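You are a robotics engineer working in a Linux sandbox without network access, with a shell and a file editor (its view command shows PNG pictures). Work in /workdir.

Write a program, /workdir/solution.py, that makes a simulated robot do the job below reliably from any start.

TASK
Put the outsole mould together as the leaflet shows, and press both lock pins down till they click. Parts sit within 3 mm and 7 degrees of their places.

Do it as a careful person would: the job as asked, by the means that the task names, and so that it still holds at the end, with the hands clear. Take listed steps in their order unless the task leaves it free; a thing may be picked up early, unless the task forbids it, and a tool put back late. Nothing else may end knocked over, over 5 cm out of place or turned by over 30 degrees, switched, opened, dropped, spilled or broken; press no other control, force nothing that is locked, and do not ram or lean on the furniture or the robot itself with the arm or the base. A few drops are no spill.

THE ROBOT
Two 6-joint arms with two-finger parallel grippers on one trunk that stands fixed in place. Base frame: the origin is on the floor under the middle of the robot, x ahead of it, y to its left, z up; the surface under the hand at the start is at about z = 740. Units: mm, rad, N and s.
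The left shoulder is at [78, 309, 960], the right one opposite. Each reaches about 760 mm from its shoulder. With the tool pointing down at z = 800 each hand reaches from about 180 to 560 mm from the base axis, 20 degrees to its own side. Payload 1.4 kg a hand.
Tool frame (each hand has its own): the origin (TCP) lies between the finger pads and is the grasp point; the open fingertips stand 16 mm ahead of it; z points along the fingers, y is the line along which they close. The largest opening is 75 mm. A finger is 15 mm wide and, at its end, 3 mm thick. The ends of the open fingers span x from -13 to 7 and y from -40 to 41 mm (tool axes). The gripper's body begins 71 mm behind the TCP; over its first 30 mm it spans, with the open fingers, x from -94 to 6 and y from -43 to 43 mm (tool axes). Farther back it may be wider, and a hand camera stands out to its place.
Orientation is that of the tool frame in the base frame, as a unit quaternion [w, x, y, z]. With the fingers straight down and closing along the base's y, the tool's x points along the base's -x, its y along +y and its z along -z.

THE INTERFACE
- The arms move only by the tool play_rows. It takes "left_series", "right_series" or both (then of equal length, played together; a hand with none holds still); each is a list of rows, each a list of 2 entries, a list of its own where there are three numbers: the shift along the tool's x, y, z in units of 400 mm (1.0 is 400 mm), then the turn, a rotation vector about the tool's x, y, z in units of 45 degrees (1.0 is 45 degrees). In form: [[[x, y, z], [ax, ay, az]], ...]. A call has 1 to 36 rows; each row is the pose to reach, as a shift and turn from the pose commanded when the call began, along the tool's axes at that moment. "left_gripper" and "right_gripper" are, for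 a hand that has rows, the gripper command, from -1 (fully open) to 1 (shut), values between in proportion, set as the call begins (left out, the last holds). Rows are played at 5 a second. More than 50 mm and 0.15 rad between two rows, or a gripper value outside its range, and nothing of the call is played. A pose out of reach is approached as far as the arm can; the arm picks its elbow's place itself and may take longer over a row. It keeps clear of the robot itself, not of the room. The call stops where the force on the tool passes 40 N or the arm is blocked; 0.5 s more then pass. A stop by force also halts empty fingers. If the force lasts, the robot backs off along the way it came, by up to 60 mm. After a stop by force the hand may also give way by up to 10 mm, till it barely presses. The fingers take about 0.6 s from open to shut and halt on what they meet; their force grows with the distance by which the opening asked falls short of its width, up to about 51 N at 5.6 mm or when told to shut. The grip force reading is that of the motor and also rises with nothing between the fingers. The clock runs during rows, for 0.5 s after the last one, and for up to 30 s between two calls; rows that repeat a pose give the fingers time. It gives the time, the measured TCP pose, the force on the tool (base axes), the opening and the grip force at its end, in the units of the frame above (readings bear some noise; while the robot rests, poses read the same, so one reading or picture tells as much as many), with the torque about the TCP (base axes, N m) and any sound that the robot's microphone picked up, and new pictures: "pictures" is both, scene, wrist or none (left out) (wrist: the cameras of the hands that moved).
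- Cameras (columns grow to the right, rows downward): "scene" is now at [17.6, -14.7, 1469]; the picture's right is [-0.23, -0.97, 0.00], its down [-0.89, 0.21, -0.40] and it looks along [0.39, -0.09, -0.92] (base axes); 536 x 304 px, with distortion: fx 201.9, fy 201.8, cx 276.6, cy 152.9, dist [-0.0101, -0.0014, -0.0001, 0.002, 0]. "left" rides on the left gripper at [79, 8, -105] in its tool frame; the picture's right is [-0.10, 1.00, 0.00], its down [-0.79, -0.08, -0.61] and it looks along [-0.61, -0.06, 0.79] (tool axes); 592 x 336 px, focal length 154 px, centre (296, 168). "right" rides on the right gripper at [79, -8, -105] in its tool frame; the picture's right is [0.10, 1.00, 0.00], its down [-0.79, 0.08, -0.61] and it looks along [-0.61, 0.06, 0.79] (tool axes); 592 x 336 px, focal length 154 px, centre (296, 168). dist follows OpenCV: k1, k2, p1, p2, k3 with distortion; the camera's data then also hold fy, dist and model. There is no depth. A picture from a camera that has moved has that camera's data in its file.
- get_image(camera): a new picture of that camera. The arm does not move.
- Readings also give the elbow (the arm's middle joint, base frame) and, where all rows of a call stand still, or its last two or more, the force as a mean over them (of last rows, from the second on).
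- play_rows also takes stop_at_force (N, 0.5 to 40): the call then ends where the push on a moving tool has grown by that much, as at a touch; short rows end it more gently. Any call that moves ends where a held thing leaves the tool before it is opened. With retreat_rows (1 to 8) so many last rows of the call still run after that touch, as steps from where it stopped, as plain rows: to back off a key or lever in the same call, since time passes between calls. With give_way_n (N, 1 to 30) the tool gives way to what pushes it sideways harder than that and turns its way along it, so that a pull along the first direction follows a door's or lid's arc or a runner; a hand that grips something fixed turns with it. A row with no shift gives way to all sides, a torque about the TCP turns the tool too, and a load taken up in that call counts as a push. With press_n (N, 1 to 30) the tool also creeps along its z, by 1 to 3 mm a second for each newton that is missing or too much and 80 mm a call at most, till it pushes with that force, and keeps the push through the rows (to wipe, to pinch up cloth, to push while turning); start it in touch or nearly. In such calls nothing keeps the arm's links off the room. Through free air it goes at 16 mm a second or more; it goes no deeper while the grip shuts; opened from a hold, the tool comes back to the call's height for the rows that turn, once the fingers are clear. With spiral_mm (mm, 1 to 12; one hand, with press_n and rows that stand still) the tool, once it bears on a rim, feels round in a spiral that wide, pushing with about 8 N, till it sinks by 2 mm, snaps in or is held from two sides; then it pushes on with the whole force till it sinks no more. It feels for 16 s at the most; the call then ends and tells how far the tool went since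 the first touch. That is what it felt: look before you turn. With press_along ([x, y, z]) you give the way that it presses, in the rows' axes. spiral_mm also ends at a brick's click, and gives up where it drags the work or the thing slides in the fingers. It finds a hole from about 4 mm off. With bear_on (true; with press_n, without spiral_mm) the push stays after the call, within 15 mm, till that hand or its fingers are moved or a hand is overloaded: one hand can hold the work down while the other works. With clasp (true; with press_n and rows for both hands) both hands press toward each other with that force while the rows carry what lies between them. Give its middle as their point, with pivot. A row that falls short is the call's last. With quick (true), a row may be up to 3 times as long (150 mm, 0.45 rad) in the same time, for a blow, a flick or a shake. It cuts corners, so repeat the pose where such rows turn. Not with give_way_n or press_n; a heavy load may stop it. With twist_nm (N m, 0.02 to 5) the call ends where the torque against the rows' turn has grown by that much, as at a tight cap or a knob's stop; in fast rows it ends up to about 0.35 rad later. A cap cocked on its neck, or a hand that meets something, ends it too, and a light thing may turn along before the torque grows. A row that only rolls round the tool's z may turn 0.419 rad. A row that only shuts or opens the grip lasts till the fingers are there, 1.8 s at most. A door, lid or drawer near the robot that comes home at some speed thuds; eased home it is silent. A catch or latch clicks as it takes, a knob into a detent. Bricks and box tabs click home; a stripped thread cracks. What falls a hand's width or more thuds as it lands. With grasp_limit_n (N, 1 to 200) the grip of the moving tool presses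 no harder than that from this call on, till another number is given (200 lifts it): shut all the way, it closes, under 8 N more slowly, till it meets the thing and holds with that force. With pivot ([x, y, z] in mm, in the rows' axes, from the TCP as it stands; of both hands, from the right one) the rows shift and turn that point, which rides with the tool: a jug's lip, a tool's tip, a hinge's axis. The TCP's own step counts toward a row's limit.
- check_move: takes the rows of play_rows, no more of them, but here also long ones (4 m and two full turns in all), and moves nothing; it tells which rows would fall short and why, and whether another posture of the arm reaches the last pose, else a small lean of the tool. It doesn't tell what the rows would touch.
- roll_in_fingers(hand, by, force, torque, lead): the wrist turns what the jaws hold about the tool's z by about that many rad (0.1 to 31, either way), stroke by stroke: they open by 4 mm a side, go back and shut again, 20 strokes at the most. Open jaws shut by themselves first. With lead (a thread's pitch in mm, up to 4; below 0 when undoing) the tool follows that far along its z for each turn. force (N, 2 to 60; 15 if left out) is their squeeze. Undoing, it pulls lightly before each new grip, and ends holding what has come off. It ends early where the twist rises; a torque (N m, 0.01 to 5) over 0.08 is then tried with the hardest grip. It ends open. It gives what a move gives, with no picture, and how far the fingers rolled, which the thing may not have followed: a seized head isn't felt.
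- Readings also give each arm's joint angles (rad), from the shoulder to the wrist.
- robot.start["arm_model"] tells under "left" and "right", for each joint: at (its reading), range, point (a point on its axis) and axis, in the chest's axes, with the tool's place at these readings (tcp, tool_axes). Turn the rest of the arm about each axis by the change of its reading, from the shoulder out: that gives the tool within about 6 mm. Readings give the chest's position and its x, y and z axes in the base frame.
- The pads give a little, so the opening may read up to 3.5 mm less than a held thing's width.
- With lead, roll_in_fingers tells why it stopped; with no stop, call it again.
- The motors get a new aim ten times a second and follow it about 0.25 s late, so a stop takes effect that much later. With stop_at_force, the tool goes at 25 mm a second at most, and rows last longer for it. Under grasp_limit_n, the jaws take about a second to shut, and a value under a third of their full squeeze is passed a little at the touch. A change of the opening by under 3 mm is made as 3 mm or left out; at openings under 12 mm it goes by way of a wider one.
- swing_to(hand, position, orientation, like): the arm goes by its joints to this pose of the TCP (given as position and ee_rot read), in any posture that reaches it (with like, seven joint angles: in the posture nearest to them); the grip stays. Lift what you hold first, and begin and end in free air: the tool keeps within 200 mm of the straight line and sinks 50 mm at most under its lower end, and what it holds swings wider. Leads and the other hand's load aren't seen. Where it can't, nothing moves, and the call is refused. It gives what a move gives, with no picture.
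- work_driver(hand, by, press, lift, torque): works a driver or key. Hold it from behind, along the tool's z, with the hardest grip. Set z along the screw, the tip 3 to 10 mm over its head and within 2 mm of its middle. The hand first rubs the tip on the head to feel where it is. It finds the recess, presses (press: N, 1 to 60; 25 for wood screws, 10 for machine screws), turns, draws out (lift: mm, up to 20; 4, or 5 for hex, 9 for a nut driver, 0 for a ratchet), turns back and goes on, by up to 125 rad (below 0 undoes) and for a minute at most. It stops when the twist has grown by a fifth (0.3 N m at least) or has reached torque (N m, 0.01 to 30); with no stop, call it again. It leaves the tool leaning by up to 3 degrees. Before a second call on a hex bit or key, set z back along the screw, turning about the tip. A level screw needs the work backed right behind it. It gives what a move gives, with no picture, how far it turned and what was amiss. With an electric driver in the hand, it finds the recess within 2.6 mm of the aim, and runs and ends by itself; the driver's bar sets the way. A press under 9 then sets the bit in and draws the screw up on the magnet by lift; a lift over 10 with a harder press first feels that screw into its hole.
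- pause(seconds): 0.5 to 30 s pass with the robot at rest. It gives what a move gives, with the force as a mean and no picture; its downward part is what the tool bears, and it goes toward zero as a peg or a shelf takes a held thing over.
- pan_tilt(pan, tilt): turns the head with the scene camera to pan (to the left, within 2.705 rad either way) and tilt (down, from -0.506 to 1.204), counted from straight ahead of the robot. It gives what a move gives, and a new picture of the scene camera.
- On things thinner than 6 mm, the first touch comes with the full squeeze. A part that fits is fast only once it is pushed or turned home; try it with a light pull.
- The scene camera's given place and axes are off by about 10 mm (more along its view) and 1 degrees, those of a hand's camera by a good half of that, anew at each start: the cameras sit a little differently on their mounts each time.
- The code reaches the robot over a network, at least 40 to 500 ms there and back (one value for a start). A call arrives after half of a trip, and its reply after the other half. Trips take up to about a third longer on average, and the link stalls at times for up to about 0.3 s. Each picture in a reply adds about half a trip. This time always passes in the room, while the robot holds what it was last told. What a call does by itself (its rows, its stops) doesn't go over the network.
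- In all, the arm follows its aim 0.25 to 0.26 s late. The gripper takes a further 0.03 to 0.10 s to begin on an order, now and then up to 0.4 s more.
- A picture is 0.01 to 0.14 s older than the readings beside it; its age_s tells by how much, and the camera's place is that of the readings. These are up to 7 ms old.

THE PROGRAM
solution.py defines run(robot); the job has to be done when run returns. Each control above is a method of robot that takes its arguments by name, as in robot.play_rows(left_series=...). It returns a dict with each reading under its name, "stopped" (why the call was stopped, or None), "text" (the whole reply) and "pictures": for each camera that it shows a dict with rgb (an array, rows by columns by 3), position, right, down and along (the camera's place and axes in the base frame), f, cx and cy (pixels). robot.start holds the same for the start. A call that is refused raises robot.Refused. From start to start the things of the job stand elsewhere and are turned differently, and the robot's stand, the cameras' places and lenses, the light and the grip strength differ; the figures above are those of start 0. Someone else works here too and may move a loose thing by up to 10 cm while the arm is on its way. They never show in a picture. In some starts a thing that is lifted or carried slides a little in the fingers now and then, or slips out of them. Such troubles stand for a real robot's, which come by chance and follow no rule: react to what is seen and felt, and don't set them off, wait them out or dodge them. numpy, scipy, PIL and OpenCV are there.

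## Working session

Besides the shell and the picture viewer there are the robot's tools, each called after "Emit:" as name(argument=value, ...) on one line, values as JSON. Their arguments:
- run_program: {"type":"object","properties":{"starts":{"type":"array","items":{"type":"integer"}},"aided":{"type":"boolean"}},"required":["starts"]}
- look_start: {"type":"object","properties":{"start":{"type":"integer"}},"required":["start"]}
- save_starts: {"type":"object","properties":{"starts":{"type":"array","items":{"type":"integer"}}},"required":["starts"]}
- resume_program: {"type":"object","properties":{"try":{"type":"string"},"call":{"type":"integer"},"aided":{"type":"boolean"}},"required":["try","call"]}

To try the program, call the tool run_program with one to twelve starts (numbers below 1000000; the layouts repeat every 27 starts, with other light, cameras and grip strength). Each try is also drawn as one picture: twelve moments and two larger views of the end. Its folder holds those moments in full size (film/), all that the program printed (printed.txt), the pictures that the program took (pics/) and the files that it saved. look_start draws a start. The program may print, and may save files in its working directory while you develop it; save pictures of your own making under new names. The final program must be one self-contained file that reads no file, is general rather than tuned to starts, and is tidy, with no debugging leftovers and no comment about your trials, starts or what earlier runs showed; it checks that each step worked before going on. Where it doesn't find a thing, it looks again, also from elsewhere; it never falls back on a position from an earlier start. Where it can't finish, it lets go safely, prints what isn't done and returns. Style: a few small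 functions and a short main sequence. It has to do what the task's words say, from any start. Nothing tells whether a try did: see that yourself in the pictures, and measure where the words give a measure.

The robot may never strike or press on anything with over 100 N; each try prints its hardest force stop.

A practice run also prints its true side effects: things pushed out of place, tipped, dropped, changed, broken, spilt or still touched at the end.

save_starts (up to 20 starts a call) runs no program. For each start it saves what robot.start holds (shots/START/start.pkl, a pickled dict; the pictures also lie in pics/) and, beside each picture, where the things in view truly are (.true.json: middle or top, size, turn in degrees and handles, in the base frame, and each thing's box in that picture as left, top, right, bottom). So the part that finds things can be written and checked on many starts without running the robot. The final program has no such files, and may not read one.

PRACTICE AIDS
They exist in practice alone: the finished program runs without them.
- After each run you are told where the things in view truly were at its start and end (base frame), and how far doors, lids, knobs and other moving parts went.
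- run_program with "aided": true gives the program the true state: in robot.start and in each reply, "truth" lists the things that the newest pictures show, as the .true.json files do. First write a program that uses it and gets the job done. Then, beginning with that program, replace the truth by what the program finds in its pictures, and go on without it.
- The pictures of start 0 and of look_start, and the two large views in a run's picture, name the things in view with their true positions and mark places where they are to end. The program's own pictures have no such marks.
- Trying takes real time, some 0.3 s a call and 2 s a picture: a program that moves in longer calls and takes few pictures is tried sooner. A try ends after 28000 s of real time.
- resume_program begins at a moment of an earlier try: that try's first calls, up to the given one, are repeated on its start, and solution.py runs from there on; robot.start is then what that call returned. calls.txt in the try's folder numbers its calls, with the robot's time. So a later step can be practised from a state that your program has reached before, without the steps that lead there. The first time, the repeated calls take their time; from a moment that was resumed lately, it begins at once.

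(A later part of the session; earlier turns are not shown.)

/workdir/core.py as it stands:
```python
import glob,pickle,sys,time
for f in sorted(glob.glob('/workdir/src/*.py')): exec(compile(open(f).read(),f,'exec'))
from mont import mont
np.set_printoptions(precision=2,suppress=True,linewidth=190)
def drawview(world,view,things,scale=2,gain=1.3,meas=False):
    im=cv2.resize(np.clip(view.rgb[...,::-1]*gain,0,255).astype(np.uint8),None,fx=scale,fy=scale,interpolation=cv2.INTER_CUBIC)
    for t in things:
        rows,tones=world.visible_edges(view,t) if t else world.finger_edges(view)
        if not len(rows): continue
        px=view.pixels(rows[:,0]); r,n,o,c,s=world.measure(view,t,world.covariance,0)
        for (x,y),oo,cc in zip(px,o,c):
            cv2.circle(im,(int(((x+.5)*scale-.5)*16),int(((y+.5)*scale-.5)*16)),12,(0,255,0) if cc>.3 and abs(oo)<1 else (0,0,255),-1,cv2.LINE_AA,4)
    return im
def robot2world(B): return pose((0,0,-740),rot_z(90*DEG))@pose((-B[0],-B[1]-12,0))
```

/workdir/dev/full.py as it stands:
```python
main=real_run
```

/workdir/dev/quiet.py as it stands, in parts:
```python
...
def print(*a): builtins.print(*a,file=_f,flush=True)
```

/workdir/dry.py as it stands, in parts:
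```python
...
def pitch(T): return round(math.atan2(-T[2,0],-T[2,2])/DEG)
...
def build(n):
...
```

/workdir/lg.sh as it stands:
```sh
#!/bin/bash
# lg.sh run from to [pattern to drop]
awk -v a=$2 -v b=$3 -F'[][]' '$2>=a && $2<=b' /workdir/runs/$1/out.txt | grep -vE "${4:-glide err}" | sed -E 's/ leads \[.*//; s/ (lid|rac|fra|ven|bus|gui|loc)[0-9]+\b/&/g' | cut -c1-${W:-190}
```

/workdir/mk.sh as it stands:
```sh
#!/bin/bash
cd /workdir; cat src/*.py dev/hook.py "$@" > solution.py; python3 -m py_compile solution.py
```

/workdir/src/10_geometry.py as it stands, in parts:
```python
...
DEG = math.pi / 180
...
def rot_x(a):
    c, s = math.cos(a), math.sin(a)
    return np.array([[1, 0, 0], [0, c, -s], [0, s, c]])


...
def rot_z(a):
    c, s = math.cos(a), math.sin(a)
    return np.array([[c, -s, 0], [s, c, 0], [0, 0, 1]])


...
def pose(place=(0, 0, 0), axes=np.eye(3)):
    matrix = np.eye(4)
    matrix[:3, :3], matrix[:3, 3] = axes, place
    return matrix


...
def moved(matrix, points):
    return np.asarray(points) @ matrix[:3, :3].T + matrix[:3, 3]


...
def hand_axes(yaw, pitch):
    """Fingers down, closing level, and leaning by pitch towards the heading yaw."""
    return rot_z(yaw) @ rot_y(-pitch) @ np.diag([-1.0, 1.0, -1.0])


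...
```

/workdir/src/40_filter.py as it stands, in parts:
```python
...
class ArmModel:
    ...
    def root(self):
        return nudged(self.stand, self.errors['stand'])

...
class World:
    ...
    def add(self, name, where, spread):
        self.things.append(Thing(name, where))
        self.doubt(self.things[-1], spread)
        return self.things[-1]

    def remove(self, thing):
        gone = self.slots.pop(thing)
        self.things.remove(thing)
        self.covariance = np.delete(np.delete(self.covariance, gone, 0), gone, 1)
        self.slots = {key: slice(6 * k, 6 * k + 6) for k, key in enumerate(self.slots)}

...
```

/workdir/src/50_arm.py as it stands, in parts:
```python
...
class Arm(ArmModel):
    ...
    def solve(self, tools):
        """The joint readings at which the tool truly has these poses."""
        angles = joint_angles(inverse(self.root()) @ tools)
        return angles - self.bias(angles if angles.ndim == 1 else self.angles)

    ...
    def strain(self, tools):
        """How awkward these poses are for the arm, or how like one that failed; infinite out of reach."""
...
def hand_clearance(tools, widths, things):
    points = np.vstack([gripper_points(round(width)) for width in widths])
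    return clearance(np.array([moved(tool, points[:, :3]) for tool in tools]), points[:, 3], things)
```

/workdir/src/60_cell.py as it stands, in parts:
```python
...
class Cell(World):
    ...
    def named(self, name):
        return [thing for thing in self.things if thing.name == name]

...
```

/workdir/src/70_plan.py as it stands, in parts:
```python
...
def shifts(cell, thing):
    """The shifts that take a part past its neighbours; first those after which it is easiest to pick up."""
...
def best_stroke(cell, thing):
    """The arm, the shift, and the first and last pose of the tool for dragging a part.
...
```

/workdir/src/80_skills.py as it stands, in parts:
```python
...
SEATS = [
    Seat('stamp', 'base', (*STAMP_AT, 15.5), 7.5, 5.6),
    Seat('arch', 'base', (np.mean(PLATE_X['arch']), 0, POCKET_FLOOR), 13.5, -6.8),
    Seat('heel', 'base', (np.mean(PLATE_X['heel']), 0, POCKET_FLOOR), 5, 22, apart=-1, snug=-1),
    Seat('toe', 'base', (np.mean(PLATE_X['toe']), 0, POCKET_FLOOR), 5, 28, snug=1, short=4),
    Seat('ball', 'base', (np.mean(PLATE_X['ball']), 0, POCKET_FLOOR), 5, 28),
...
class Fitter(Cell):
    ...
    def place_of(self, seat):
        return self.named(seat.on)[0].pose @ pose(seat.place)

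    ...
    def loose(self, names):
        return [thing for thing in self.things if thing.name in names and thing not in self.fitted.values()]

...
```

```bash
cd /workdir; cat > t30.py <<'EOF'
from dry import *
import dry
dry.PINYAW=90*DEG
c,B=build(0)
c.named('leaflet')[0].pose=pose((104,182,0),rot_z(16*DEG)@rot_x(75*DEG))
for s in SEATS[:13]:
    t=c.loose([s.name]); t=t[0] if t else c.add(s.name,pose(),0); t.pose=c.place_of(s); c.fitted[s]=t
a,t=sorted(c.loose(['lock pin']),key=lambda t:t.pose[1,3]); c.things.remove(a)
print(c.arms[1].root()[:3,3],[np.int32(s) for s in shifts(c,t)][:6])
try: arm,sh,f,l=best_stroke(c,t); print(sh,pitch(f),arm.solve(f),moved(f,(0,0,16)))
except Trouble as e: print(e)
arm=c.arms[1]
for z in (3,10,14):
  for p in range(40,91,5):
    out=[]
    for roll in (0,45,90,110):
        best=0
        for d in range(660,790,2):
            tip=arm.root()[:3,3]*(1,1,0)+(0,d,z); ax=hand_axes(90*DEG,p*DEG)@rot_z(roll*DEG); T=pose(tip-ax@(0,0,16),ax)
            if arm.strain(T)<np.inf: best=d; cl=hand_clearance([T],{0},[])
        out.append(f'{best}({cl:.0f})')
    print(z,p,out)
EOF
python3 t30.py
```

```text
[-389.7 -487.   220. ] [array([-30, -51,   0], dtype=int32), array([-10, -59,   0], dtype=int32), array([ 10, -59,   0], dtype=int32), array([-45, -38,   0], dtype=int32), array([ 30, -51,   0], dtype=int32), array([-56, -20,   0], dtype=int32)]
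[-30.   -51.96   0.  ] 0 [-0.3   1.42 -0.72 -0.2  -0.13  1.65] [-193.51  218.44   13.24]
3 40 ['662(-2)', '672(-3)', '694(0)', '704(-2)']
3 45 ['682(-3)', '690(-3)', '710(-0)', '720(-2)']
3 50 ['698(-4)', '706(-3)', '722(-0)', '732(-5)']
3 55 ['714(-16)', '720(-5)', '734(-1)', '742(-15)']
3 60 ['728(-29)', '732(-17)', '744(-1)', '748(-24)']
3 65 ['740(-41)', '742(-29)', '750(-7)', '754(-34)']
3 70 ['750(-54)', '750(-41)', '754(-16)', '756(-43)']
3 75 ['756(-66)', '756(-53)', '754(-24)', '754(-53)']
3 80 ['760(-78)', '758(-65)', '752(-32)', '750(-61)']
3 85 ['760(-89)', '756(-76)', '746(-40)', '742(-70)']
3 90 ['758(-100)', '752(-87)', '738(-57)', '730(-78)']
10 40 ['662(5)', '672(4)', '694(7)', '706(5)']
10 45 ['682(4)', '690(4)', '710(7)', '720(5)']
10 50 ['698(3)', '706(4)', '724(7)', '732(2)']
10 55 ['716(-9)', '720(2)', '736(6)', '742(-8)']
10 60 ['730(-22)', '734(-10)', '744(6)', '750(-17)']
10 65 ['740(-34)', '744(-22)', '752(-0)', '756(-27)']
10 70 ['750(-47)', '752(-34)', '756(-9)', '758(-36)']
10 75 ['758(-59)', '756(-46)', '756(-17)', '756(-46)']
10 80 ['762(-71)', '760(-58)', '754(-25)', '752(-54)']
10 85 ['762(-82)', '758(-69)', '750(-33)', '744(-63)']
10 90 ['760(-93)', '754(-80)', '740(-50)', '734(-71)']
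14 40 ['662(9)', '670(8)', '694(11)', '706(9)']
14 45 ['682(8)', '690(8)', '710(11)', '720(9)']
14 50 ['700(7)', '706(8)', '724(11)', '732(6)']
14 55 ['716(-5)', '722(6)', '736(10)', '744(-4)']
14 60 ['730(-18)', '734(-6)', '746(10)', '750(-13)']
14 65 ['742(-30)', '744(-18)', '752(4)', '756(-23)']
14 70 ['752(-43)', '752(-30)', '756(-5)', '758(-32)']
14 75 ['758(-55)', '758(-42)', '758(-13)', '758(-42)']
14 80 ['762(-67)', '760(-54)', '756(-21)', '754(-50)']
14 85 ['764(-78)', '760(-65)', '750(-29)', '746(-59)']
14 90 ['762(-89)', '756(-76)', '742(-46)', '736(-67)']
```

```bash
cd /workdir; ./mk.sh dev/full.py; rm -rf runs/072_start{14,15,8}/.link
```

```text
(no output)
```

Emit:
run_program(starts=[0,10,17,18], aided=true)

```text
start 0: the program ran to its end; ended at 1922 s after 952 calls; force stops 0; side effects: none; picture: runs/073_start0/film.png
truly, at the start (base frame, mm): heel tread plate middle [619.0, -313.0, 752.0], turned -77.0 degrees; arch tread plate middle [495.0, -296.0, 747.0], turned 5.0 degrees; ball tread plate middle [365.0, -392.0, 747.0], turned -114.0 degrees; toe tread plate middle [539.0, -408.0, 747.0], turned -25.0 degrees; heel filler middle [350.0, -244.0, 745.0], turned -94.0 degrees; mould frame middle [404.0, -57.0, 751.0], turned -77.0 degrees; mould lid middle [491.0, 147.0, 755.0], turned 2.0 degrees; guide pin middle [617.0, 235.0, 782.0], turned -90.0 degrees; air vent middle [403.0, 235.0, 776.0], turned -90.0 degrees; guide pin middle [577.0, 235.0, 782.0], turned -90.0 degrees; air vent middle [369.0, 235.0, 776.0], turned -90.0 degrees; pouring bush middle [443.0, 235.0, 779.0], turned -90.0 degrees; lock pin middle [763.0, 113.0, 750.0], turned -56.0 degrees; lock pin middle [678.0, 110.0, 750.0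], turned -117.0 degrees; yellow sandal middle [427.0, 495.0, 760.0], turned -5.0 degrees; shoe box right lid wing middle [381.0, 673.0, 741.0], turned to 0.0 degrees (shut 90.0, open 0.0)
truly, at the end (base frame, mm): mould frame middle [546.0, -90.0, 779.0], turned -90.0 degrees; mould lid middle [546.0, -90.0, 805.0], turned -90.0 degrees; guide pin middle [547.0, 4.0, 780.0], turned -101.0 degrees; air vent middle [547.0, -148.0, 800.0], turned -135.0 degrees; guide pin middle [547.0, -184.0, 780.0], turned -101.0 degrees; air vent middle [546.0, -24.0, 800.0], turned -136.0 degrees; pouring bush middle [546.0, -54.0, 803.0], turned -120.0 degrees; lock pin middle [547.0, 29.0, 786.0], turned -73.0 degrees; lock pin middle [547.0, -209.0, 786.0], turned -109.0 degrees; yellow sandal middle [427.0, 495.0, 760.0], turned -5.0 degrees; shoe box right lid wing middle [381.0, 673.0, 741.0], turned to 0.0 degrees (shut 90.0, open 0.0); shoe box lid flap middle [502.0, 580.0, 741.0], turned to 0.0 degrees (shut 90.0, open 0.0); buckle pack middle [577.0, 495.0, 751.0], turned -82.0 degrees; shoe box lid middle [502.0, 676.0, 741.0], turned to 0.0 degrees (shut 90.0, open 0.0)
truly, parts that move: shoe box right lid wing turns from 90 (shut) to 0 (open) degrees: 0 at the start, 0 to 0 on the way, 0 at the end; shoe box lid flap turns from 90 (shut) to 0 (open) degrees: 0 at the start, 0 to 0 on the way, 0 at the end; shoe box lid turns from 90 (shut) to 0 (open) degrees: 0 at the start, 0 to 0 on the way, 0 at the end; shoe box right back ear turns from 90 (shut) to 0 (open) degrees: 0 at the start, 0 to 0 on the way, 0 at the end

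start 10: the program ran to its end; ended at 8524 s after 2581 calls; force stops 0; side effects: none; picture: runs/073_start10/film.png
truly, at the start (base frame, mm): heel tread plate middle [353.0, -285.0, 752.0], turned 29.0 degrees; arch tread plate middle [406.0, -369.0, 747.0], turned 10.0 degrees; ball tread plate middle [480.0, -274.0, 747.0], turned -133.0 degrees; toe tread plate middle [655.0, -260.0, 747.0], turned -22.0 degrees; heel filler middle [427.0, -182.0, 745.0], turned 112.0 degrees; mould frame middle [412.0, -15.0, 751.0], turned 120.0 degrees; mould lid middle [461.0, 223.0, 755.0], turned -21.0 degrees; guide pin middle [617.0, 335.0, 782.0], turned -90.0 degrees; air vent middle [403.0, 335.0, 776.0], turned -90.0 degrees; guide pin middle [577.0, 335.0, 782.0], turned -90.0 degrees; air vent middle [369.0, 335.0, 776.0], turned -90.0 degrees; pouring bush middle [443.0, 335.0, 779.0], turned -90.0 degrees; lock pin middle [583.0, 403.0, 750.0], turned -93.0 degrees; lock pin middle [442.0, 410.0, 750.0], turned -100.0 degrees; yellow sandal middle [427.0, 595.0, 760.0], turned -5.0 degrees; shoe box lid flap middle [502.0, 680.0, 741.0], turned to 0.0 degrees (shut 90.0, open 0.0)
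truly, at the end (base frame, mm): heel tread plate middle [353.0, -285.0, 752.0], turned 29.0 degrees; arch tread plate middle [406.0, -369.0, 747.0], turned 10.0 degrees; ball tread plate middle [480.0, -274.0, 747.0], turned -133.0 degrees; toe tread plate middle [655.0, -260.0, 747.0], turned -22.0 degrees; heel filler middle [427.0, -182.0, 745.0], turned 112.0 degrees; mould frame middle [412.0, -15.0, 751.0], turned 120.0 degrees; mould lid middle [461.0, 223.0, 755.0], turned -21.0 degrees; guide pin middle [617.0, 335.0, 782.0], turned -90.0 degrees; guide pin middle [577.0, 335.0, 782.0], turned -90.0 degrees; pouring bush middle [443.0, 335.0, 779.0], turned -90.0 degrees; lock pin middle [583.0, 403.0, 750.0], turned -93.0 degrees; lock pin middle [442.0, 410.0, 750.0], turned -100.0 degrees; yellow sandal middle [427.0, 595.0, 760.0], turned -5.0 degrees; shoe box lid flap middle [502.0, 680.0, 741.0], turned to 0.0 degrees (shut 90.0, open 0.0); buckle pack middle [577.0, 595.0, 751.0], turned -82.0 degrees; shoe box right lid wing middle [381.0, 773.0, 741.0], turned to 0.0 degrees (shut 90.0, open 0.0)
truly, parts that move: shoe box lid flap turns from 90 (shut) to 0 (open) degrees: 0 at the start, 0 to 0 on the way, 0 at the end; shoe box right lid wing turns from 90 (shut) to 0 (open) degrees: 0 at the start, 0 to 0 on the way, 0 at the end; shoe box lid turns from 90 (shut) to 0 (open) degrees: 0 at the start, 0 to 0 on the way, 0 at the end; shoe box left lid wing turns from 90 (shut) to 0 (open) degrees: 0 at the start, 0 to 0 on the way, 0 at the end; shoe box left back ear turns from 90 (shut) to 0 (open) degrees: 0 at the start, 0 to 0 on the way, 0 at the end; shoe box back wall turns from 90 (shut) to 0 (open) degrees: -0 at the start, -0 to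 -0 on the way, -0 at the end
Not finished, as the stamp is not in its place. Not in place: stamp, arch, heel, toe, ball, filler, guide pin, guide pin, frame, lid, bush, vent, vent, lock pin, lock pin. Lock pins not pressed home: 2.

start 17: the program ran to its end; ended at 4003 s after 1538 calls; force stops 0; side effects: none; picture: runs/073_start17/film.png
truly, at the start (base frame, mm): heel tread plate middle [380.0, -300.0, 752.0], turned -114.0 degrees; arch tread plate middle [305.0, -371.0, 747.0], turned -160.0 degrees; ball tread plate middle [494.0, -371.0, 747.0], turned -177.0 degrees; toe tread plate middle [581.0, -399.0, 747.0], turned -82.0 degrees; size stamp middle [380.0, -449.0, 750.0], turned -55.0 degrees; heel filler middle [403.0, -204.0, 745.0], turned 6.0 degrees; mould frame middle [379.0, -25.0, 751.0], turned 79.0 degrees; mould lid middle [459.0, 170.0, 755.0], turned 178.0 degrees; guide pin middle [567.0, 285.0, 782.0], turned -90.0 degrees; air vent middle [353.0, 285.0, 776.0], turned -90.0 degrees; guide pin middle [527.0, 285.0, 782.0], turned -90.0 degrees; air vent middle [319.0, 285.0, 776.0], turned -90.0 degrees; pouring bush middle [393.0, 285.0, 779.0], turned -90.0 degrees; lock pin middle [272.0, 138.0, 750.0], turned 95.0 degrees
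truly, at the end (base frame, mm): mould frame middle [496.0, -40.0, 779.0], turned -90.0 degrees; mould lid middle [497.0, -40.0, 805.0], turned -90.0 degrees; air vent middle [498.0, -98.0, 800.0], turned -135.0 degrees; guide pin middle [497.0, -134.0, 780.0], turned -123.0 degrees; pouring bush middle [498.0, -4.0, 803.0], turned -150.0 degrees; lock pin middle [783.0, 251.0, 750.0], turned 48.0 degrees; lock pin middle [272.0, 138.0, 750.0], turned 95.0 degrees; yellow sandal middle [377.0, 545.0, 760.0], turned -5.0 degrees; shoe box lid flap middle [452.0, 630.0, 741.0], turned to 0.0 degrees (shut 90.0, open 0.0); buckle pack middle [527.0, 545.0, 751.0], turned -82.0 degrees; shoe box right lid wing middle [331.0, 723.0, 741.0], turned to 0.0 degrees (shut 90.0, open 0.0); shoe box lid middle [452.0, 726.0, 741.0], turned to 0.0 degrees (shut 90.0, open 0.0)
truly, parts that move: shoe box lid flap turns from 90 (shut) to 0 (open) degrees: 0 at the start, 0 to 0 on the way, 0 at the end; shoe box right lid wing turns from 90 (shut) to 0 (open) degrees: 0 at the start, 0 to 0 on the way, 0 at the end; shoe box lid turns from 90 (shut) to 0 (open) degrees: 0 at the start, 0 to 0 on the way, 0 at the end; shoe box left lid wing turns from 90 (shut) to 0 (open) degrees: 0 at the start, 0 to 0 on the way, 0 at the end; shoe box back wall turns from 90 (shut) to 0 (open) degrees: -0 at the start, -0 to -0 on the way, -0 at the end; shoe box left back ear turns from 90 (shut) to 0 (open) degrees: 0 at the start, 0 to 0 on the way, 0 at the end; shoe box right back ear turns from 90 (shut) to 0 (open) degrees: 0 at the start, 0 to 0 on the way, 0 at the end
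Not finished, as the lock pin is not in its place. Not in place: lock pin, lock pin. Lock pins not pressed home: 2.

start 18: the program ran to its end; ended at 2059 s after 1014 calls; force stops 0; side effects: none; picture: runs/073_start18/film.png
truly, at the start (base frame, mm): heel tread plate middle [229.0, -90.0, 752.0], turned -40.0 degrees; arch tread plate middle [437.0, -317.0, 747.0], turned -52.0 degrees; ball tread plate middle [424.0, -453.0, 747.0], turned -168.0 degrees; toe tread plate middle [532.0, 61.0, 747.0], turned 109.0 degrees; size stamp middle [554.0, -121.0, 750.0], turned 100.0 degrees; heel filler middle [530.0, -234.0, 745.0], turned 114.0 degrees; mould frame middle [337.0, -143.0, 751.0], turned -83.0 degrees; mould lid middle [436.0, 165.0, 755.0], turned -5.0 degrees; guide pin middle [517.0, 285.0, 782.0], turned -90.0 degrees; air vent middle [303.0, 285.0, 776.0], turned -90.0 degrees; guide pin middle [477.0, 285.0, 782.0], turned -90.0 degrees; air vent middle [269.0, 285.0, 776.0], turned -90.0 degrees; pouring bush middle [343.0, 285.0, 779.0], turned -90.0 degrees; lock pin middle [233.0, 127.0, 750.0], turned -119.0 degrees; lock pin middle [534.0, 375.0, 750.0], turned -108.0 degrees; mould leaflet middle [698.0, -119.0, 873.0], turned -90.0 degrees
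truly, at the end (base frame, mm): mould frame middle [446.0, -40.0, 779.0], turned -90.0 degrees; mould lid middle [446.0, -40.0, 805.0], turned -90.0 degrees; guide pin middle [447.0, 54.0, 780.0], turned -124.0 degrees; air vent middle [447.0, -98.0, 800.0], turned -75.0 degrees; guide pin middle [447.0, -134.0, 780.0], turned -146.0 degrees; air vent middle [447.0, 26.0, 800.0], turned -90.0 degrees; pouring bush middle [447.0, -4.0, 803.0], turned -150.0 degrees; lock pin middle [447.0, -159.0, 786.0], turned 91.0 degrees; lock pin middle [447.0, 79.0, 786.0], turned 162.0 degrees; yellow sandal middle [327.0, 545.0, 760.0], turned -5.0 degrees; buckle pack middle [477.0, 545.0, 751.0], turned -82.0 degrees; shoe box lid flap middle [402.0, 630.0, 741.0], turned to 0.0 degrees (shut 90.0, open 0.0); shoe box right lid wing middle [281.0, 723.0, 741.0], turned to 0.0 degrees (shut 90.0, open 0.0); shoe box lid middle [402.0, 726.0, 741.0], turned to 0.0 degrees (shut 90.0, open 0.0); shoe box left lid wing middle [523.0, 723.0, 741.0], turned to 0.0 degrees (shut 90.0, open 0.0)
truly, parts that move: shoe box lid flap turns from 90 (shut) to 0 (open) degrees: 0 at the start, 0 to 0 on the way, 0 at the end; shoe box lid turns from 90 (shut) to 0 (open) degrees: 0 at the start, 0 to 0 on the way, 0 at the end; shoe box left lid wing turns from 90 (shut) to 0 (open) degrees: 0 at the start, 0 to 0 on the way, 0 at the end; shoe box right lid wing turns from 90 (shut) to 0 (open) degrees: 0 at the start, 0 to 0 on the way, 0 at the end
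```

```bash
cd /workdir; python3 an.py 073_start0 073_start18 073_start17 | cut -c1-2200; python3 an.py 073_start10 | cut -c1-600
```

```text
## 073_start0

39:0 stamp rc5w11p35/35 ok | 74:1 arch rc7w37p25/25 ok | 109:2 heel rc16w44p30/30>T lc10w43p40/40 ok | 178:3 toe rc7w32p20/20 ok UNSEATED@218 UNSEATED@228 rc5w32p20/20 ok UNSEATED@266 UNSEATED@274 rc5w32p21/20 ok | 311:4 ball rc10w58p30/30 ok | 356:5 filler rc5w24p30/30 ok | 392:6 guide pin lc10w10p55/55 ok | 432:7 guide pin lc4w10p30/30 ok | 468:8 frame rc8w7p25/25 ok | 503:9 lid lc7w12p5/5>T rc4w36p30/30 ok | 573:10 bush lc6w24p35/35 G(-94,-1,40)t2  | 621:11 vent rc8w13p45/45 V(58,-1,61)t3y-134 G(94,-0,40)t1  | 664:12 vent lc6w13p35/35 slid@684 G(-94,-1,40)t3 V(-66,-2,61)t2y-136  | 711:13 lock pin lc20w7p40/40>T rc8w20p-35/56 slid@754 slid@771 V(58,-1,60)t0y-134 G(94,-0,40)t1 L(119,-1,43)t1  | 802:14 lock pin DRAG@807 lc32w7p0/0>T rc14w20p-25/66 slid@865 G(-94,0,40)t2 V(-66,-1,60)t0y-136 L(-119,0,43)t0  | 893:mend (snap) pressed@921 True  V(58,-0,60)t0y-135 G(94,-0,40)t0 L(119,-0,16)t0  (snap) pressed@942 True  G(-94,0,40)t0 V(-66,-1,60)t0y-136 L(-119,0,16)t0  | 942:mend
## 073_start18

54:0 stamp rc4w11p25/25 ok | 91:1 arch rc4w37p15/15 ok | 126:2 heel rc10w43p35/35 ok | 162:3 toe lc12w32p25/25>T rc4w32p5/5 ok | 224:4 ball rc5w59p10/10 x@256 x@275 x@290 x@305 <306 the ball does not go in> rc8w59p-5/-5 x@349 x@365 x@381 x@397 <398 the ball does not go in> rc8w58p30/30 x@440 ok | 464:5 filler rc4w24p20/20 ok | 500:6 guide pin lc5w10p35/35 ok | 531:7 guide pin lc2w10p15/15 ok | 566:8 frame rc6w7p10/10 ok | 602:9 lid lc5w12p30/30 ok | 661:10 bush lc3w24p20/20 G(-94,0,40)t0  | 701:11 vent lc6w13p30/30 V(58,-0,61)t1y-75 G(94,-0,40)t0  | 745:12 vent lc5w13p15/15 G(-94,0,40)t0 V(-66,1,62)t0y-90  | 783:13 lock pin lc17w7p-15/-15>T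 lc8w20p-28/55 <825 the lock pin is not between the fingers> lc14w20p-30/60 V(58,-0,60)t0y-75 G(94,-0,40)t0 L(120,-0,43)t2  | 880:14 lock pin lc15w20p20/20>T lc11w20p-25/66 G(-94,0,40)t0 V(-66,0,60)t0y-90 L(-119,0,43)t0  | 958:mend (snap) pressed@984 True  V(58,-0,60)t0y-75 G(94,-0,40)t0 L(119,-0,16)t1  (snap) pressed@1007 True  G(-94,0,40)t0 V(-66,0,60)t0y-90 L(-119,0,16)t0  | 1007:mend
## 073_start17

70:0 stamp rc4w11p20/20 ok | 106:1 arch rc5w37p20/20 ok | 142:2 heel rc9w43p25/25 ok | 185:3 toe rc5w32p25/25 ok | 219:4 ball rc6w59p15/15 x@250 slid@256 x@268 x@286 x@301 <302 the ball does not go in> rc8w58p35/35 x@343 x@359 ok | 380:5 filler rc4w24p25/25 ok | 421:6 guide pin lc6w10p40/40 ok | 454:7 guide pin lc3w10p20/20 slid@467 slid@469 ok | 485:8 frame rc13w7p-20/-20 ok | 525:9 lid lc7w36p35/35 ok | 578:10 bush lc4w24p25/25 G(-94,0,40)t1  | 638:11 vent lc6w13p35/35 V(58,1,60)t1y-135 G(94,-0,40)t0  | 679:12 vent lc5w13p25/25 G(-94,0,40)t0 V(-67,0,61)t2y-105  | 727:13 lock pin <797 the lock pin is not to be found> <880 the lock pin is not to be found> <952 the lock pin is not to be found> <1030 the lock pin is not to be found> <1102 the lock pin is not to be found> <1188 the lock pin is not to be found> <1265 the lock pin is not to be found> <1367 the lock pin is not to be found> <1439 the lock pin is not to be found> <1531 the lock pin is not to be found> <1534 the lock pin is not in its place>
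## 073_start10

114:0 stamp <321 the stamp is not to be found> <535 the stamp is not to be found> <764 the stamp is not to be found> <1068 the stamp is not to be found> <1401 the stamp is not to be found> <1670 the stamp is not to be found> <1852 the stamp is not to be found> <2062 the stamp is not to be found> <2308 the stamp is not to be found> <2574 the stamp is not to be found> <2577 the stamp is not in its place>
```

```bash
cd /workdir; cat > lq.sh <<'EOF'
#!/bin/bash
W=${W:-230} /workdir/lg.sh "$@" | sed -E 's/ (bas|lid|rac|fra|ven|bus|gui|loc|sta|arc|toe|bal|fil|hee)[0-9]+\b//g; s/ inn \[[^]]*\]//' | cut -c1-${V:-170}
EOF
chmod +x lq.sh; ./lq.sh 073_start18 205 306 'glide err|look' ; grep -E "== seated" runs/073_start1[78]/out.txt | grep -E "arch|heel|toe|ball" | cut -c1-150
```

```text
[212]  urge lag [3.2 1.6 -2.3] [-0. -0.2 -0.4] F [-1. 7.4 2.1] toe [57.8 -1.4 25.5] up [-0.2 -3.5] yaw -0.4 err [0.3 -1.7 -0.6] 
[213]  urge lag [0.8 0.2 0.6] [0. -0.2 0.1] F [1.1 -2. 5. ] toe [55.3 0.2 23.6] up [-0.2 -0. ] yaw 0.1 err [-2.1 0.3 -0.4] 
[214]  urge lag [0.8 -0.2 1.8] [-0.1 -0.3 0.1] F [2.1 -3.1 4.5] toe [55.4 -0.2 22.8] up [-0.3 0.1] yaw 0.1 err [-2. -0. -0.2] 
[216] == sunk True [2. -0. -0.7] true err [-0.9 0. -0.8] yaw 2 tilt 1
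[217]  urge lag [-1.6 0.7 -0.4] [0.1 0.1 0. ] F [-5.5 4.3 -1.5] toe [61.8 0.7 21.9] up [-0. -0.9] yaw 0.1 err [2.5 0.8 -2.2] 
[219]  grip 39.8 moved [0.2 0.1 -0. ] w 39.8 T [60.9 -3.5 46.1]
[224] == seated True toe [58.9 0.7 21.6] yaw 1.6 up [0.3 -0.5] true err [-0.4 0.8 -1.4] yaw 2 tilt 0
[224] ===== done toe [58.5 0. 23. ] yaw 0.0 up [0. 0.] true err [-0.9 0.2 -0. ] yaw 2 tilt 0
[224] ===== 4 ball t 531.0
[226]  recognise [415. -22. 0.] ball@-75:0.80 toe@100:0.55 heel@-80:0.42 -> ball [413.6 -23.3 0. ] yaw -75.0 up [0. 0.] true err [0.1 -0.4 0. ] yaw -78 tilt 0
[226] == plan ball [413.5 -23.2 0. ] yaw -78.6 up [0. -0.] true err [0. -0.3 0. ] yaw -78 tilt 0 | r c4.9 w59 p10/10 y96/175 o71 tilt0.00 -> ball [25. 0. 23.] 0.7s
[237]  grip 0 moved [0.3 -0.1 0. ] w 57.6 T [414.7 -30.8 23.1]
[240] == feel ball [-0. -1.] 4 0 goal [24.7 0. 23. ]
[250]  urge lag [9.9 1.7 2.7] [-0.1 -1.3 -0.5] F [2.8 -5.4 0.8] ball [36.1 9.7 35.5] up [-1.3 0.1] yaw -0.4 err [-1.4 -0.5 -1.5] 
[251]  urge lag [2.1 2.3 9.4] [1.2 -0.6 0. ] F [-0.2 3.5 5.5] ball [27. -0.3 37.1] up [-0.6 -4.8] yaw 0.0 err [-1.3 -2.1 -2.9] 
[252]  urge lag [-2.5 -5.9 9.4] [-0.7 -0.1 0.3] F [0.2 -3.7 8.5] ball [22.2 -6.2 32.4] up [-0.1 0.7] yaw 0.3 err [-1.1 -0.4 -1.6] 
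[253]  urge lag [-2.1 -6.1 11. ] [-0.7 -0.2 0.3] F [-1.2 0.8 10. ] ball [22.7 -6.4 31.9] up [-0.2 0.7] yaw 0.3 err [-0.6 -0.6 -2.1] 
[254]  urge lag [-1.8 1.4 3. ] [0.3 0.5 0.4] F [-1.3 0.4 6.7] ball [22.7 1.5 32. ] up [0.5 -0.3] yaw 0.4 err [-0.6 -0.8 -2. ] 
[256] == sunk False [-2.2 2.4 9.6] true err [-0.8 0. -1.4] yaw 0 tilt 2
[257] == feel ball [0. 1.] 4 0 goal [24.7 0. 23. ]
[258] == watch [(array([-82., -111., 117.]), 52, 289, 52, 60)]
[268]  urge lag [4. 2.3 4.2] [0.6 -0.2 -0.2] F [2.8 -4.3 1.5] ball [29.8 -5.5 37.2] up [-0.2 -0.6] yaw -0.2 err [1.4 1.2 -0.8] 
[269]  urge lag [-1.9 -7.8 7.5] [-0.9 -0.5 0.4] F [2.3 -8.2 6.2] ball [23. -5.1 35.2] up [-0.6 4.5] yaw 0.4 err [-0.4 2.2 -0.8] 
[270]  urge lag [0.4 -4.9 10.5] [-0.9 -0.1 0.2] F [2.3 -4.9 7.5] ball [25.1 -5.2 33.5] up [-0.1 0.9] yaw 0.2 err [1.8 1.6 -0.5] 
[271]  urge lag [0.2 -4.5 11.5] [-0.8 -0. 0.2] F [-0.3 -3.4 9.8] ball [25. -4.9 33. ] up [-0. 0.8] yaw 0.2 err [1.7 2. -1. ] 
[272]  urge lag [-1.2 1.7 2.9] [0.5 0.1 0.2] F [-2.3 2.4 6.2] ball [23.5 1.9 32.9] up [0.1 -0.5] yaw 0.2 err [0.2 0.6 -0.1] 
[275] == sunk False [-1.4 1.6 9.8] true err [-0.2 -0.7 -0.2] yaw 0 tilt 1
[276] == feel ball [-0. -1.] 4 0 goal [24.7 0. 23. ]
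[276] == watch [(array([-82., -113., 116.]), 51, 290, 51, 60)]
[283]  urge lag [-12.2 0.2 1.8] [0.5 2.1 0.8] F [-1.5 2.3 -1.4] ball [10.7 8.3 35.1] up [2.1 -0.5] yaw 0.8 err [-1.3 -2. -1.9] 
[284]  urge lag [-1.8 -0.4 4.2] [0.1 0.9 -0.1] F [-1.6 3.9 3.1] ball [22.5 -3.4 32. ] up [0.9 -3.6] yaw -0.1 err [-0.7 -3.1 -2. ] 
[285]  urge lag [-1.8 -2.6 9. ] [0. -0.3 0.5] F [0.3 -4. 8.5] ball [23. -2.7 32. ] up [-0.3 -0. ] yaw 0.5 err [-0.4 -2. -2. ] 
[286]  urge lag [-2. -2.6 10.8] [-0. -0.1 0.5] F [-1.6 -1.2 9.2] ball [22.8 -2.6 31.7] up [-0.1 0. ] yaw 0.5 err [-0.5 -1.9 -2.3] 
[287]  urge lag [-2.3 5.3 3.7] [1. 1. 0.3] F [-2.6 5. 5.5] ball [22.1 5.6 32.5] up [1. -1.] yaw 0.3 err [-1.1 -2.8 -1.5] 
[290] == sunk False [-2.2 8.2 10.8] true err [-0.5 -0.2 -0.3] yaw 0 tilt 4
[291] == feel ball [0. 1.] 4 0 goal [24.7 0. 23. ]
[291] == watch [(array([-82., -114., 115.]), 59, 295, 51, 59)]
[300]  urge lag [-12. 1.5 3.1] [0.8 1.9 0.9] F [-5.7 7.6 -1.9] ball [11. -6.3 36.4] up [1.9 -0.8] yaw 0.9 err [-0.1 -0.6 -0.7] 
[301]  urge lag [-4. 10.2 6.7] [2.3 1.4 0.4] F [2.1 -6.6 4.8] ball [20.1 14. 34.6] up [1.4 1.3] yaw 0.4 err [0. -0.1 -1.4] 
[302]  urge lag [-5.7 20.7 12.9] [4.2 2.3 -0.3] F [-1.3 5.9 8. ] ball [18.1 22.3 36.2] up [2.3 -4.2] yaw -0.2 err [-0.9 -1.4 -1.8] 
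[305] == sunk False [-6.5 23.9 14.3] true err [-0.7 0.1 -0.7] yaw -1 tilt 6
[306] TROUBLE the ball does not go in
[306] == recover 57.6
runs/073_start17/out.txt:[142] == seated True arch [-9.5 -0.3 22.9] yaw 0.6 up [1. -0.3] true err [0.3 0.1 -0.1] yaw 1 tilt 0
runs/073_start17/out.txt:[185] == seated True heel [-53.7 0.2 22.4] yaw -0.4 up [0.1 -1.3] true err [-0.9 -0.9 -0.6] yaw -2 tilt 0
runs/073_start17/out.txt:[219] == seated True toe [58.9 0.2 21.8] yaw 1.7 up [0.1 0.1] true err [-0.4 0.4 -1.2] yaw 2 tilt 0
runs/073_start17/out.txt:[380] == seated True ball [25.8 0.1 21.7] yaw -0.6 up [0.9 -0.4] true err [-0.4 0.8 -1.3] yaw -1 tilt 0
runs/073_start18/out.txt:[126] == seated True arch [-9.8 -0.2 21.7] yaw -0.1 up [1.1 -0.8] true err [0. 0.1 -1.2] yaw 0 tilt 0
runs/073_start18/out.txt:[162] == seated True heel [-52.4 0.5 22.6] yaw 0.2 up [-0.1 -1.1] true err [-0.7 -0.6 -0.4] yaw 0 tilt 0
runs/073_start18/out.txt:[224] == seated True toe [58.9 0.7 21.6] yaw 1.6 up [0.3 -0.5] true err [-0.4 0.8 -1.4] yaw 2 tilt 0
runs/073_start18/out.txt:[464] == seated True ball [25.6 -0.1 22.6] yaw -1.1 up [0.8 0. ] true err [0.3 -0.3 -0.4] yaw -1 tilt 0
```

```bash
cd /workdir; cat tl.py; python3 tl.py 073_start18 236 306 'arch|toe|ball|heel tr' | cut -c1-200 | head -40
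```

```text
# tl.py run from to names : true places call by call (mould frame)
import sys,pickle,numpy as np,re
run,a,b=sys.argv[1],int(sys.argv[2]),int(sys.argv[3]); pat=sys.argv[4]
st,LOG=pickle.load(open(f'runs/{run}/log.pkl','rb'))
def th(o):
    t=o.get('truth') or []
    return t['things'] if isinstance(t,dict) else t
B=None
for o in [st]+[l[2] for l in LOG]:
    for t in th(o):
        if t['name']=='pouring bush' and B is None: B=np.array([t['centre'][0]+104,t['centre'][1]-324.7,740])
if B is None or len(sys.argv)>5:
    B=np.array([float(x) for x in sys.argv[5].split(',')]) if len(sys.argv)>5 and ',' in sys.argv[5] else [v[1]['base'] for v in pickle.load(open(f'runs/{run}/check.pkl','rb')).values()][0]
for i in range(a,min(b,len(LOG))+1):
    n,kw,o=LOG[i-1]; s=''
    for t in th(o):
        if re.search(pat,t['name']):
            p=t['centre']-B; s+=f" {t['name'].split()[-1][:3] if 'pin' not in t['name'] and 'plate' not in t['name'] else t['name'][:3]}({-p[1]:.0f},{p[0]:.0f},{p[2]:.0f})y{t['yaw']+90:.0f}t{t['tilt']}"
    h='left' if 'left_series' in kw or kw.get('hand')=='left' else 'right'
    f=o.get(h+'_wrist_force',[0,0,0])
    print(i,n[:5],h[0],len(kw.get(h+'_series',[])),f"F({-f[1]:.0f},{f[0]:.0f},{f[2]:.0f})",o.get('heard') or '',s)
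236 play_ r 7 F(-0,-0,0)   hee(-52,1,35)y0t0 arc(-10,1,30)y-2t0 bal(412,-23,7)y-79t0 toe(59,-1,30)y2t0
237 play_ r 3 F(0,0,-1)   hee(-52,1,35)y0t0 arc(-10,1,30)y-2t0 bal(412,-23,7)y-78t0 toe(59,-1,30)y2t0
238 play_ r 1 F(1,0,1)   hee(-52,1,35)y0t0 arc(-10,1,30)y-2t0 bal(412,-23,7)y-78t0 toe(59,-1,30)y2t0
239 play_ r 5 F(-0,-1,-1)   hee(-52,1,35)y0t0 arc(-10,1,30)y-2t0 bal(412,-23,38)y-78t0 toe(59,-1,30)y2t0
240 play_ r 1 F(-0,-1,-2)   hee(-52,1,35)y0t0 arc(-10,1,30)y-2t0 bal(412,-23,38)y-78t0 toe(59,-1,30)y2t0
241 play_ r 21 F(2,-1,-0)   hee(-52,1,35)y0t0 arc(-10,1,30)y-2t0 bal(23,7,75)y0t12 toe(59,-1,30)y2t0
242 play_ r 1 F(1,-3,-0)   hee(-52,1,35)y0t0 arc(-10,1,30)y-2t0 bal(23,7,75)y0t12 toe(59,-1,30)y2t0
243 play_ r 3 F(-0,0,0)   hee(-52,1,35)y0t0 arc(-10,1,30)y-2t0 bal(22,8,62)y0t13 toe(59,-1,30)y2t0
244 swing r 0 F(0,-2,-0)   hee(-52,1,35)y0t0 arc(-10,1,30)y-2t0 bal(22,8,62)y0t13 toe(59,-1,30)y2t0
245 play_ r 1 F(-0,0,-1)   hee(-52,1,35)y0t0 arc(-10,1,30)y-2t0 bal(22,8,62)y0t13 toe(59,-1,30)y2t0
246 play_ r 3 F(-0,-0,1)   hee(-52,1,35)y0t0 arc(-10,1,30)y-2t0 bal(21,8,53)y0t13 toe(59,-1,30)y2t0
247 play_ r 2 F(1,-4,-0)   hee(-52,1,35)y0t0 arc(-10,1,30)y-2t0 bal(22,7,51)y0t13 toe(59,-1,30)y2t0
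248 play_ r 2 F(0,-1,-1)   hee(-52,1,35)y0t0 arc(-10,1,30)y-2t0 bal(22,8,51)y0t13 toe(59,-1,30)y2t0
249 play_ r 1 F(1,-2,-1)   hee(-52,1,35)y0t0 arc(-10,1,30)y-2t0 bal(22,8,51)y0t13 toe(59,-1,30)y2t0
250 play_ r 14 F(3,-5,1)   hee(-52,1,35)y0t0 arc(-10,1,30)y-2t0 bal(37,10,44)y-1t1 toe(59,-1,30)y0t0
251 play_ r 17 F(-0,4,6)   hee(-52,1,35)y0t0 arc(-10,1,30)y-2t0 bal(28,1,47)y-1t6 toe(58,-1,30)y0t1
252 play_ r 9 F(0,-4,8)   hee(-53,0,35)y0t0 arc(-12,2,30)y0t0 bal(23,-6,41)y0t1 toe(55,-1,38)y2t40
253 play_ r 7 F(-1,1,10)   hee(-53,0,35)y0t0 arc(-12,2,30)y0t0 bal(23,-6,41)y0t1 toe(55,-1,38)y2t40
254 play_ r 20 F(-1,0,7)   hee(-53,0,35)y0t0 arc(-12,1,30)y0t0 bal(23,2,41)y0t2 toe(55,-1,38)y1t40
255 swing r 0 F(-0,1,1)   hee(-53,0,35)y0t0 arc(-12,2,30)y0t0 bal(23,2,41)y0t2 toe(55,-1,38)y1t40
256 play_ r 1 F(-0,0,1)   hee(-53,0,35)y0t0 arc(-12,2,30)y0t0 bal(23,2,41)y0t2 toe(55,-1,38)y1t40
257 play_ r 3 F(-1,-1,-3)   hee(-53,0,35)y0t0 arc(-12,2,30)y0t0 bal(24,0,45)y0t1 toe(55,-1,38)y1t40
258 play_ l 31 F(-0,-0,2)   hee(-53,0,35)y0t0 arc(-12,2,30)y0t0 bal(24,1,46)y0t2 toe(55,-1,38)y1t40
259 play_ r 4 F(-2,4,-1)   hee(-53,0,35)y0t0 arc(-12,2,30)y0t0 bal(22,-7,62)y-1t13 toe(55,-1,38)y1t40
260 swing r 0 F(0,-1,-1)   hee(-53,0,35)y0t0 arc(-12,2,30)y0t0 bal(22,-8,61)y-1t13 toe(55,-1,38)y1t40
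261 play_ l 1 F(0,0,2)   hee(-53,0,35)y0t0 arc(-12,2,30)y0t0 bal(22,-8,61)y-1t13 toe(55,-1,38)y1t40
262 play_ r 1 F(-0,-2,-1)   hee(-53,0,35)y0t0 arc(-12,2,30)y0t0 bal(22,-8,61)y-1t13 toe(55,-1,38)y1t40
263 play_ r 3 F(3,-4,-1)   hee(-53,0,35)y0t0 arc(-12,2,30)y0t0 bal(23,-8,49)y-1t11 toe(55,-1,38)y1t40
264 play_ r 2 F(-0,2,-2)   hee(-53,0,35)y0t0 arc(-12,2,30)y0t0 bal(21,-8,51)y0t11 toe(55,-1,38)y1t40
265 play_ r 2 F(-2,4,-2)   hee(-53,0,35)y0t0 arc(-12,2,30)y0t0 bal(21,-8,51)y0t11 toe(55,-1,38)y1t40
266 play_ r 2 F(0,-1,1)   hee(-53,0,35)y0t0 arc(-12,2,30)y0t0 bal(21,-8,51)y0t11 toe(55,-1,38)y1t40
267 play_ r 1 F(0,0,-1)   hee(-53,0,35)y0t0 arc(-12,2,30)y0t0 bal(21,-8,51)y0t11 toe(55,-1,38)y1t40
268 play_ r 14 F(3,-4,2)   hee(-53,0,35)y0t0 arc(-12,2,30)y0t0 bal(28,-7,45)y0t1 toe(55,-1,38)y1t40
269 play_ r 17 F(2,-8,6)   hee(-53,0,35)y0t0 arc(-12,2,30)y0t0 bal(23,-7,43)y0t5 toe(55,-1,38)y1t40
270 play_ r 9 F(2,-5,8)   hee(-53,0,35)y0t0 arc(-12,2,30)y0t0 bal(23,-7,41)y0t1 toe(55,-1,38)y1t41
271 play_ r 7 F(-0,-3,10)   hee(-53,0,35)y0t0 arc(-12,2,30)y0t0 bal(23,-7,41)y0t1 toe(54,-1,38)y1t41
272 play_ r 20 F(-2,2,6)   hee(-53,0,35)y0t0 arc(-12,1,30)y0t0 bal(23,1,40)y0t1 toe(54,-1,38)y1t42
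273 swing r 0 F(-1,0,-0)   hee(-53,0,35)y0t0 arc(-12,1,30)y0t0 bal(23,2,40)y0t1 toe(54,-1,38)y1t42
274 play_ l 1 F(-1,0,1)   hee(-53,0,35)y0t0 arc(-12,1,30)y0t0 bal(23,2,40)y0t1 toe(54,-1,38)y1t42
275 play_ r 1 F(-0,2,0)   hee(-53,0,35)y0t0 arc(-12,1,30)y0t0 bal(23,2,40)y0t1 toe(54,-1,38)y1t42
```

```bash
cd /workdir; cat cr.py; ./lq.sh 073_start18 250 276 'glide err|urge' | cut -c1-120
```

```text
# cr.py run name half scale n... : crops round a thing after the look
from sn import *
run,name,half,scale=sys.argv[1],sys.argv[2],int(sys.argv[3]),int(sys.argv[4]); ims=[]; S=files(run)[1]
for n in map(int,sys.argv[5:]):
    n=min(S,key=lambda k:abs(k-n)); c,a,v=load(run,n); c.look(a,v); t=min(c.named(name),key=lambda t:norm(moved(t.where(),t.middle)-a.tool()[:3,3]))
    v.rgb=(v.rgb/255)**.75*255/1.3
    im=crop(c,v,moved(t.where(),t.middle),[x for x in c.things if x.prisms[0].tone],half=half,scale=scale); cv2.putText(im,f'{n} {v.shares[t]:.2f}',(3,14),0,.5,(0,255,255)); ims.append(im)
k=max(1,min(len(ims),1600//ims[0].shape[1])); ims+=[ims[0]*0]*(-len(ims)%k)
cv2.imwrite('v/a.png',np.vstack([np.hstack(ims[i:i+k]) for i in range(0,len(ims),k)]))
[256] look r [31. 2. 56.] q3 -0.3 | ball [22.5 2.4 32.6] up [0.4 -0.6] yaw 0.3 err [-0.8 0. -1.4]
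[256] == sunk False [-2.2 2.4 9.6] true err [-0.8 0. -1.4] yaw 0 tilt 2
[257] == feel ball [0. 1.] 4 0 goal [24.7 0. 23. ]
[258] == watch [(array([-82., -111., 117.]), 52, 289, 52, 60)]
[261] look l [-82. -112. 117.] q3 1.1 | ball [19.8 -8.6 53.9] up [14.1 -0.5] yaw -0.3 err [-0.8 -0.9 -0.4]
[262] look r [33. -9. 74.] q3 -0.1 | ball [20.5 -8.2 53.9] up [13.6 -0.4] yaw -0.3 err [-0.2 -0.5 -0.3]
[267] look r [31. -8. 65.] q3 -0.1 | ball [19.2 -8.1 44.2] up [11.7 -0.1] yaw 0.3 err [-0.6 -0.4 0.1]
[274] look l [-82. -113. 116.] q3 1.1 | ball [23.4 2. 33.2] up [-0.2 -0.5] yaw 0.2 err [0. -0.4 0.2]
[275] look r [30. 1. 55.] q3 -0.3 | ball [23.3 1.6 32.8] up [-1.2 -0.5] yaw 0.3 err [-0.2 -0.7 -0.2]
[275] == sunk False [-1.4 1.6 9.8] true err [-0.2 -0.7 -0.2] yaw 0 tilt 1
[276] == feel ball [-0. -1.] 4 0 goal [24.7 0. 23. ]
[276] == watch [(array([-82., -113., 116.]), 51, 290, 51, 60)]
```

```bash
cd /workdir; ./lq.sh 073_start0 196 311 'glide err|look' | cut -c1-150; python3 tl.py 073_start0 205 220 'toe' | cut -c1-200 | uniq -f4
```

```text
[203]  urge lag [1.5 3.3 -3.6] [0.5 0.2 -0.1] F [-0.4 6.3 -0.4] toe [55.9 0.4 24.3] up [0.2 -4.1] yaw -0.1 err [-0.5 1.1 0.2] 
[204]  urge lag [-0. 0.8 -0.1] [0.5 -0.5 -0.1] F [1.2 -3.4 4.2] toe [54.6 0.9 23. ] up [-0.5 -0.5] yaw -0.1 err [-1.8 2.1 -0. ] 
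[206] == sunk True [1.4 1.2 -0.4] true err [-0.6 1.4 -0.4] yaw 0 tilt 1
[207]  urge lag [-3.7 0.6 -0.1] [0.5 0.3 0.1] F [-2.1 0. -2.9] toe [59. 2. 22.6] up [-0.5 -0.8] yaw -0.2 err [2.6 2.1 -1.4] 
[209]  grip 39.9 moved [-2.9 1. 0.7] w 39.9 T [55. -5.4 45. ]
[218] == seated False toe [54.8 0.2 22.1] yaw -0.0 up [-0.4 -1. ] true err [-0.6 0.3 -0.9] yaw 0 tilt 0
[228] == seated False toe [54.8 -0. 22. ] yaw 0.8 up [-1.1 -0.4] true err [-0.7 0.1 -1. ] yaw 0 tilt 0
[228] == plan toe [54.8 -0. 22. ] yaw 0.8 up [-1.1 -0.4] true err [-0.7 0.1 -1. ] yaw 0 tilt 0 | r c5.0 w32 p20/20 y96/95 o44 tilt-0.02 -> toe [58. -0
[237]  grip 0 moved [-0. -0. 0.] w 32.1 T [54.3 -7.7 47.2]
[240] == feel toe [-0. -1.] 4 0 goal [58.4 -0. 23. ]
[249]  urge lag [2.3 0.7 -2.6] [0.2 0.1 -0.3] F [0.3 3.7 0.1] toe [56.8 -2.3 25.2] up [0.1 -3.7] yaw -0.3 err [0.4 -1.6 -0.9] 
[250]  urge lag [0.9 -2.1 -0.7] [-0.4 -0.4 -0.1] F [2.2 -3.6 4.6] toe [55.6 -2.3 22.2] up [-0.4 0.4] yaw -0.1 err [-0.9 -2. -1.8] 
[252] == sunk True [0.9 -0.3 1.6] true err [-0. -0.1 0.6] yaw 2 tilt 2
[253]  urge lag [-3.3 0.2 -0.6] [0. 0.8 0.2] F [-3.6 0.6 0. ] toe [58.7 -0.1 24. ] up [0.6 0.4] yaw 0.4 err [2.4 0.1 0. ] 
[255]  grip 39.7 moved [-1.2 -0.2 0.4] w 39.9 T [57.1 -8.2 46.9]
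[266] == seated False toe [53.6 0.5 23.1] yaw 2.5 up [-1.1 -0.8] true err [-0.9 0.6 0.1] yaw 1 tilt 0
[274] == seated False toe [54. 0.1 22.9] yaw 1.6 up [-3.3 -1.7] true err [-0.7 0.1 -0.2] yaw 1 tilt 0
[274] == plan toe [54. 0.1 22.9] yaw 1.6 up [-3.3 -1.7] true err [-0.7 0.1 -0.2] yaw 1 tilt 0 | r c5.1 w32 p21/20 y98/95 o44 tilt-0.06 -> toe [58. -0.
[287]  grip 0 moved [-0.1 0.1 0.4] w 31.9 T [53.6 -7.1 48.8]
[290] == feel toe [-0. -1.] 4 0 goal [58.4 -0. 23. ]
[298]  urge lag [2.4 1.4 -2.4] [0. 0.1 -0.4] F [-0.9 7.4 1.1] toe [56.9 -1.6 25.4] up [0.1 -3.6] yaw -0.4 err [-1.5 -1.9 0.3] 
[299]  urge lag [2. -0.5 0.6] [-0.1 -0.2 -0.3] F [-0.8 0.8 5.5] toe [56.5 -0.5 23.6] up [-0.2 0.1] yaw -0.3 err [-0.9 -0.3 -0.4] 
[300]  urge lag [1.7 -0.6 2.6] [-0. -0.4 -0.1] F [0.8 -1.8 5.7] toe [56.3 -0.6 23.6] up [-0.4 0. ] yaw -0.1 err [-1.1 -0.4 0.6] 
[301]  urge lag [1.6 -1.3 2.1] [-0.1 -0.4 -0.1] F [-0.3 -0.7 6. ] toe [56.3 -1.3 23.1] up [-0.4 0.1] yaw -0.1 err [-1.1 -1.1 0.1] 
[303] == sunk True [2.6 0.1 -0.2] true err [-0.3 0.1 -0.3] yaw 2 tilt 1
[304]  urge lag [-3.1 0.6 0.2] [0.4 0.2 0.3] F [-4.6 6.2 -2.1] toe [60.9 1. 23. ] up [0.2 -1.8] yaw 1.1 err [1.6 0.9 -0.1] 
[306]  grip 39.7 moved [-0.5 0.4 0.1] w 39.9 T [59.9 -7.1 47.8]
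[311] == seated True toe [59.2 0.5 21.9] yaw 3.4 up [0.2 0.7] true err [-0.1 0.7 -1.1] yaw 3 tilt 0
[311] ===== done toe [58.4 -0. 23. ] yaw -0.0 up [-0. -0.] true err [-0.9 0.2 0. ] yaw 3 tilt 0
[311] ===== 4 ball t 662.1
205 swing r 0 F(-0,3,1)   toe(56,-1,30)y0t1
206 play_ r 1 F(-0,3,0)   toe(56,-1,30)y0t1
207 play_ r 9 F(-2,0,-3)   toe(56,-1,31)y0t1
208 swing r 0 F(-0,-1,-0)   toe(56,-1,31)y0t1
209 play_ r 5 F(0,-1,0)   toe(55,-1,30)y0t0
210 play_ r 5 F(0,-0,-2)   toe(55,-1,30)y0t0
211 swing r 0 F(0,-1,-0)   toe(55,-1,30)y0t0
212 play_ r 1 F(-1,-1,0)   toe(55,-1,30)y0t0
213 play_ r 20 F(-0,-2,0)   toe(55,-1,30)y0t0
214 play_ r 1 F(0,-2,0)   toe(55,-1,30)y0t0
215 play_ r 25 F(-0,1,2)   toe(55,-1,30)y0t0
216 play_ r 1 F(1,0,2)   toe(55,-1,30)y0t0
217 play_ r 17 F(-1,0,1)   toe(55,-1,30)y0t0
218 play_ r 1 F(0,0,2)   toe(55,-1,30)y0t0
219 play_ r 17 F(1,-3,1)   toe(55,-1,30)y0t0
220 play_ r 1 F(0,-4,1)   toe(55,-1,30)y0t0
```

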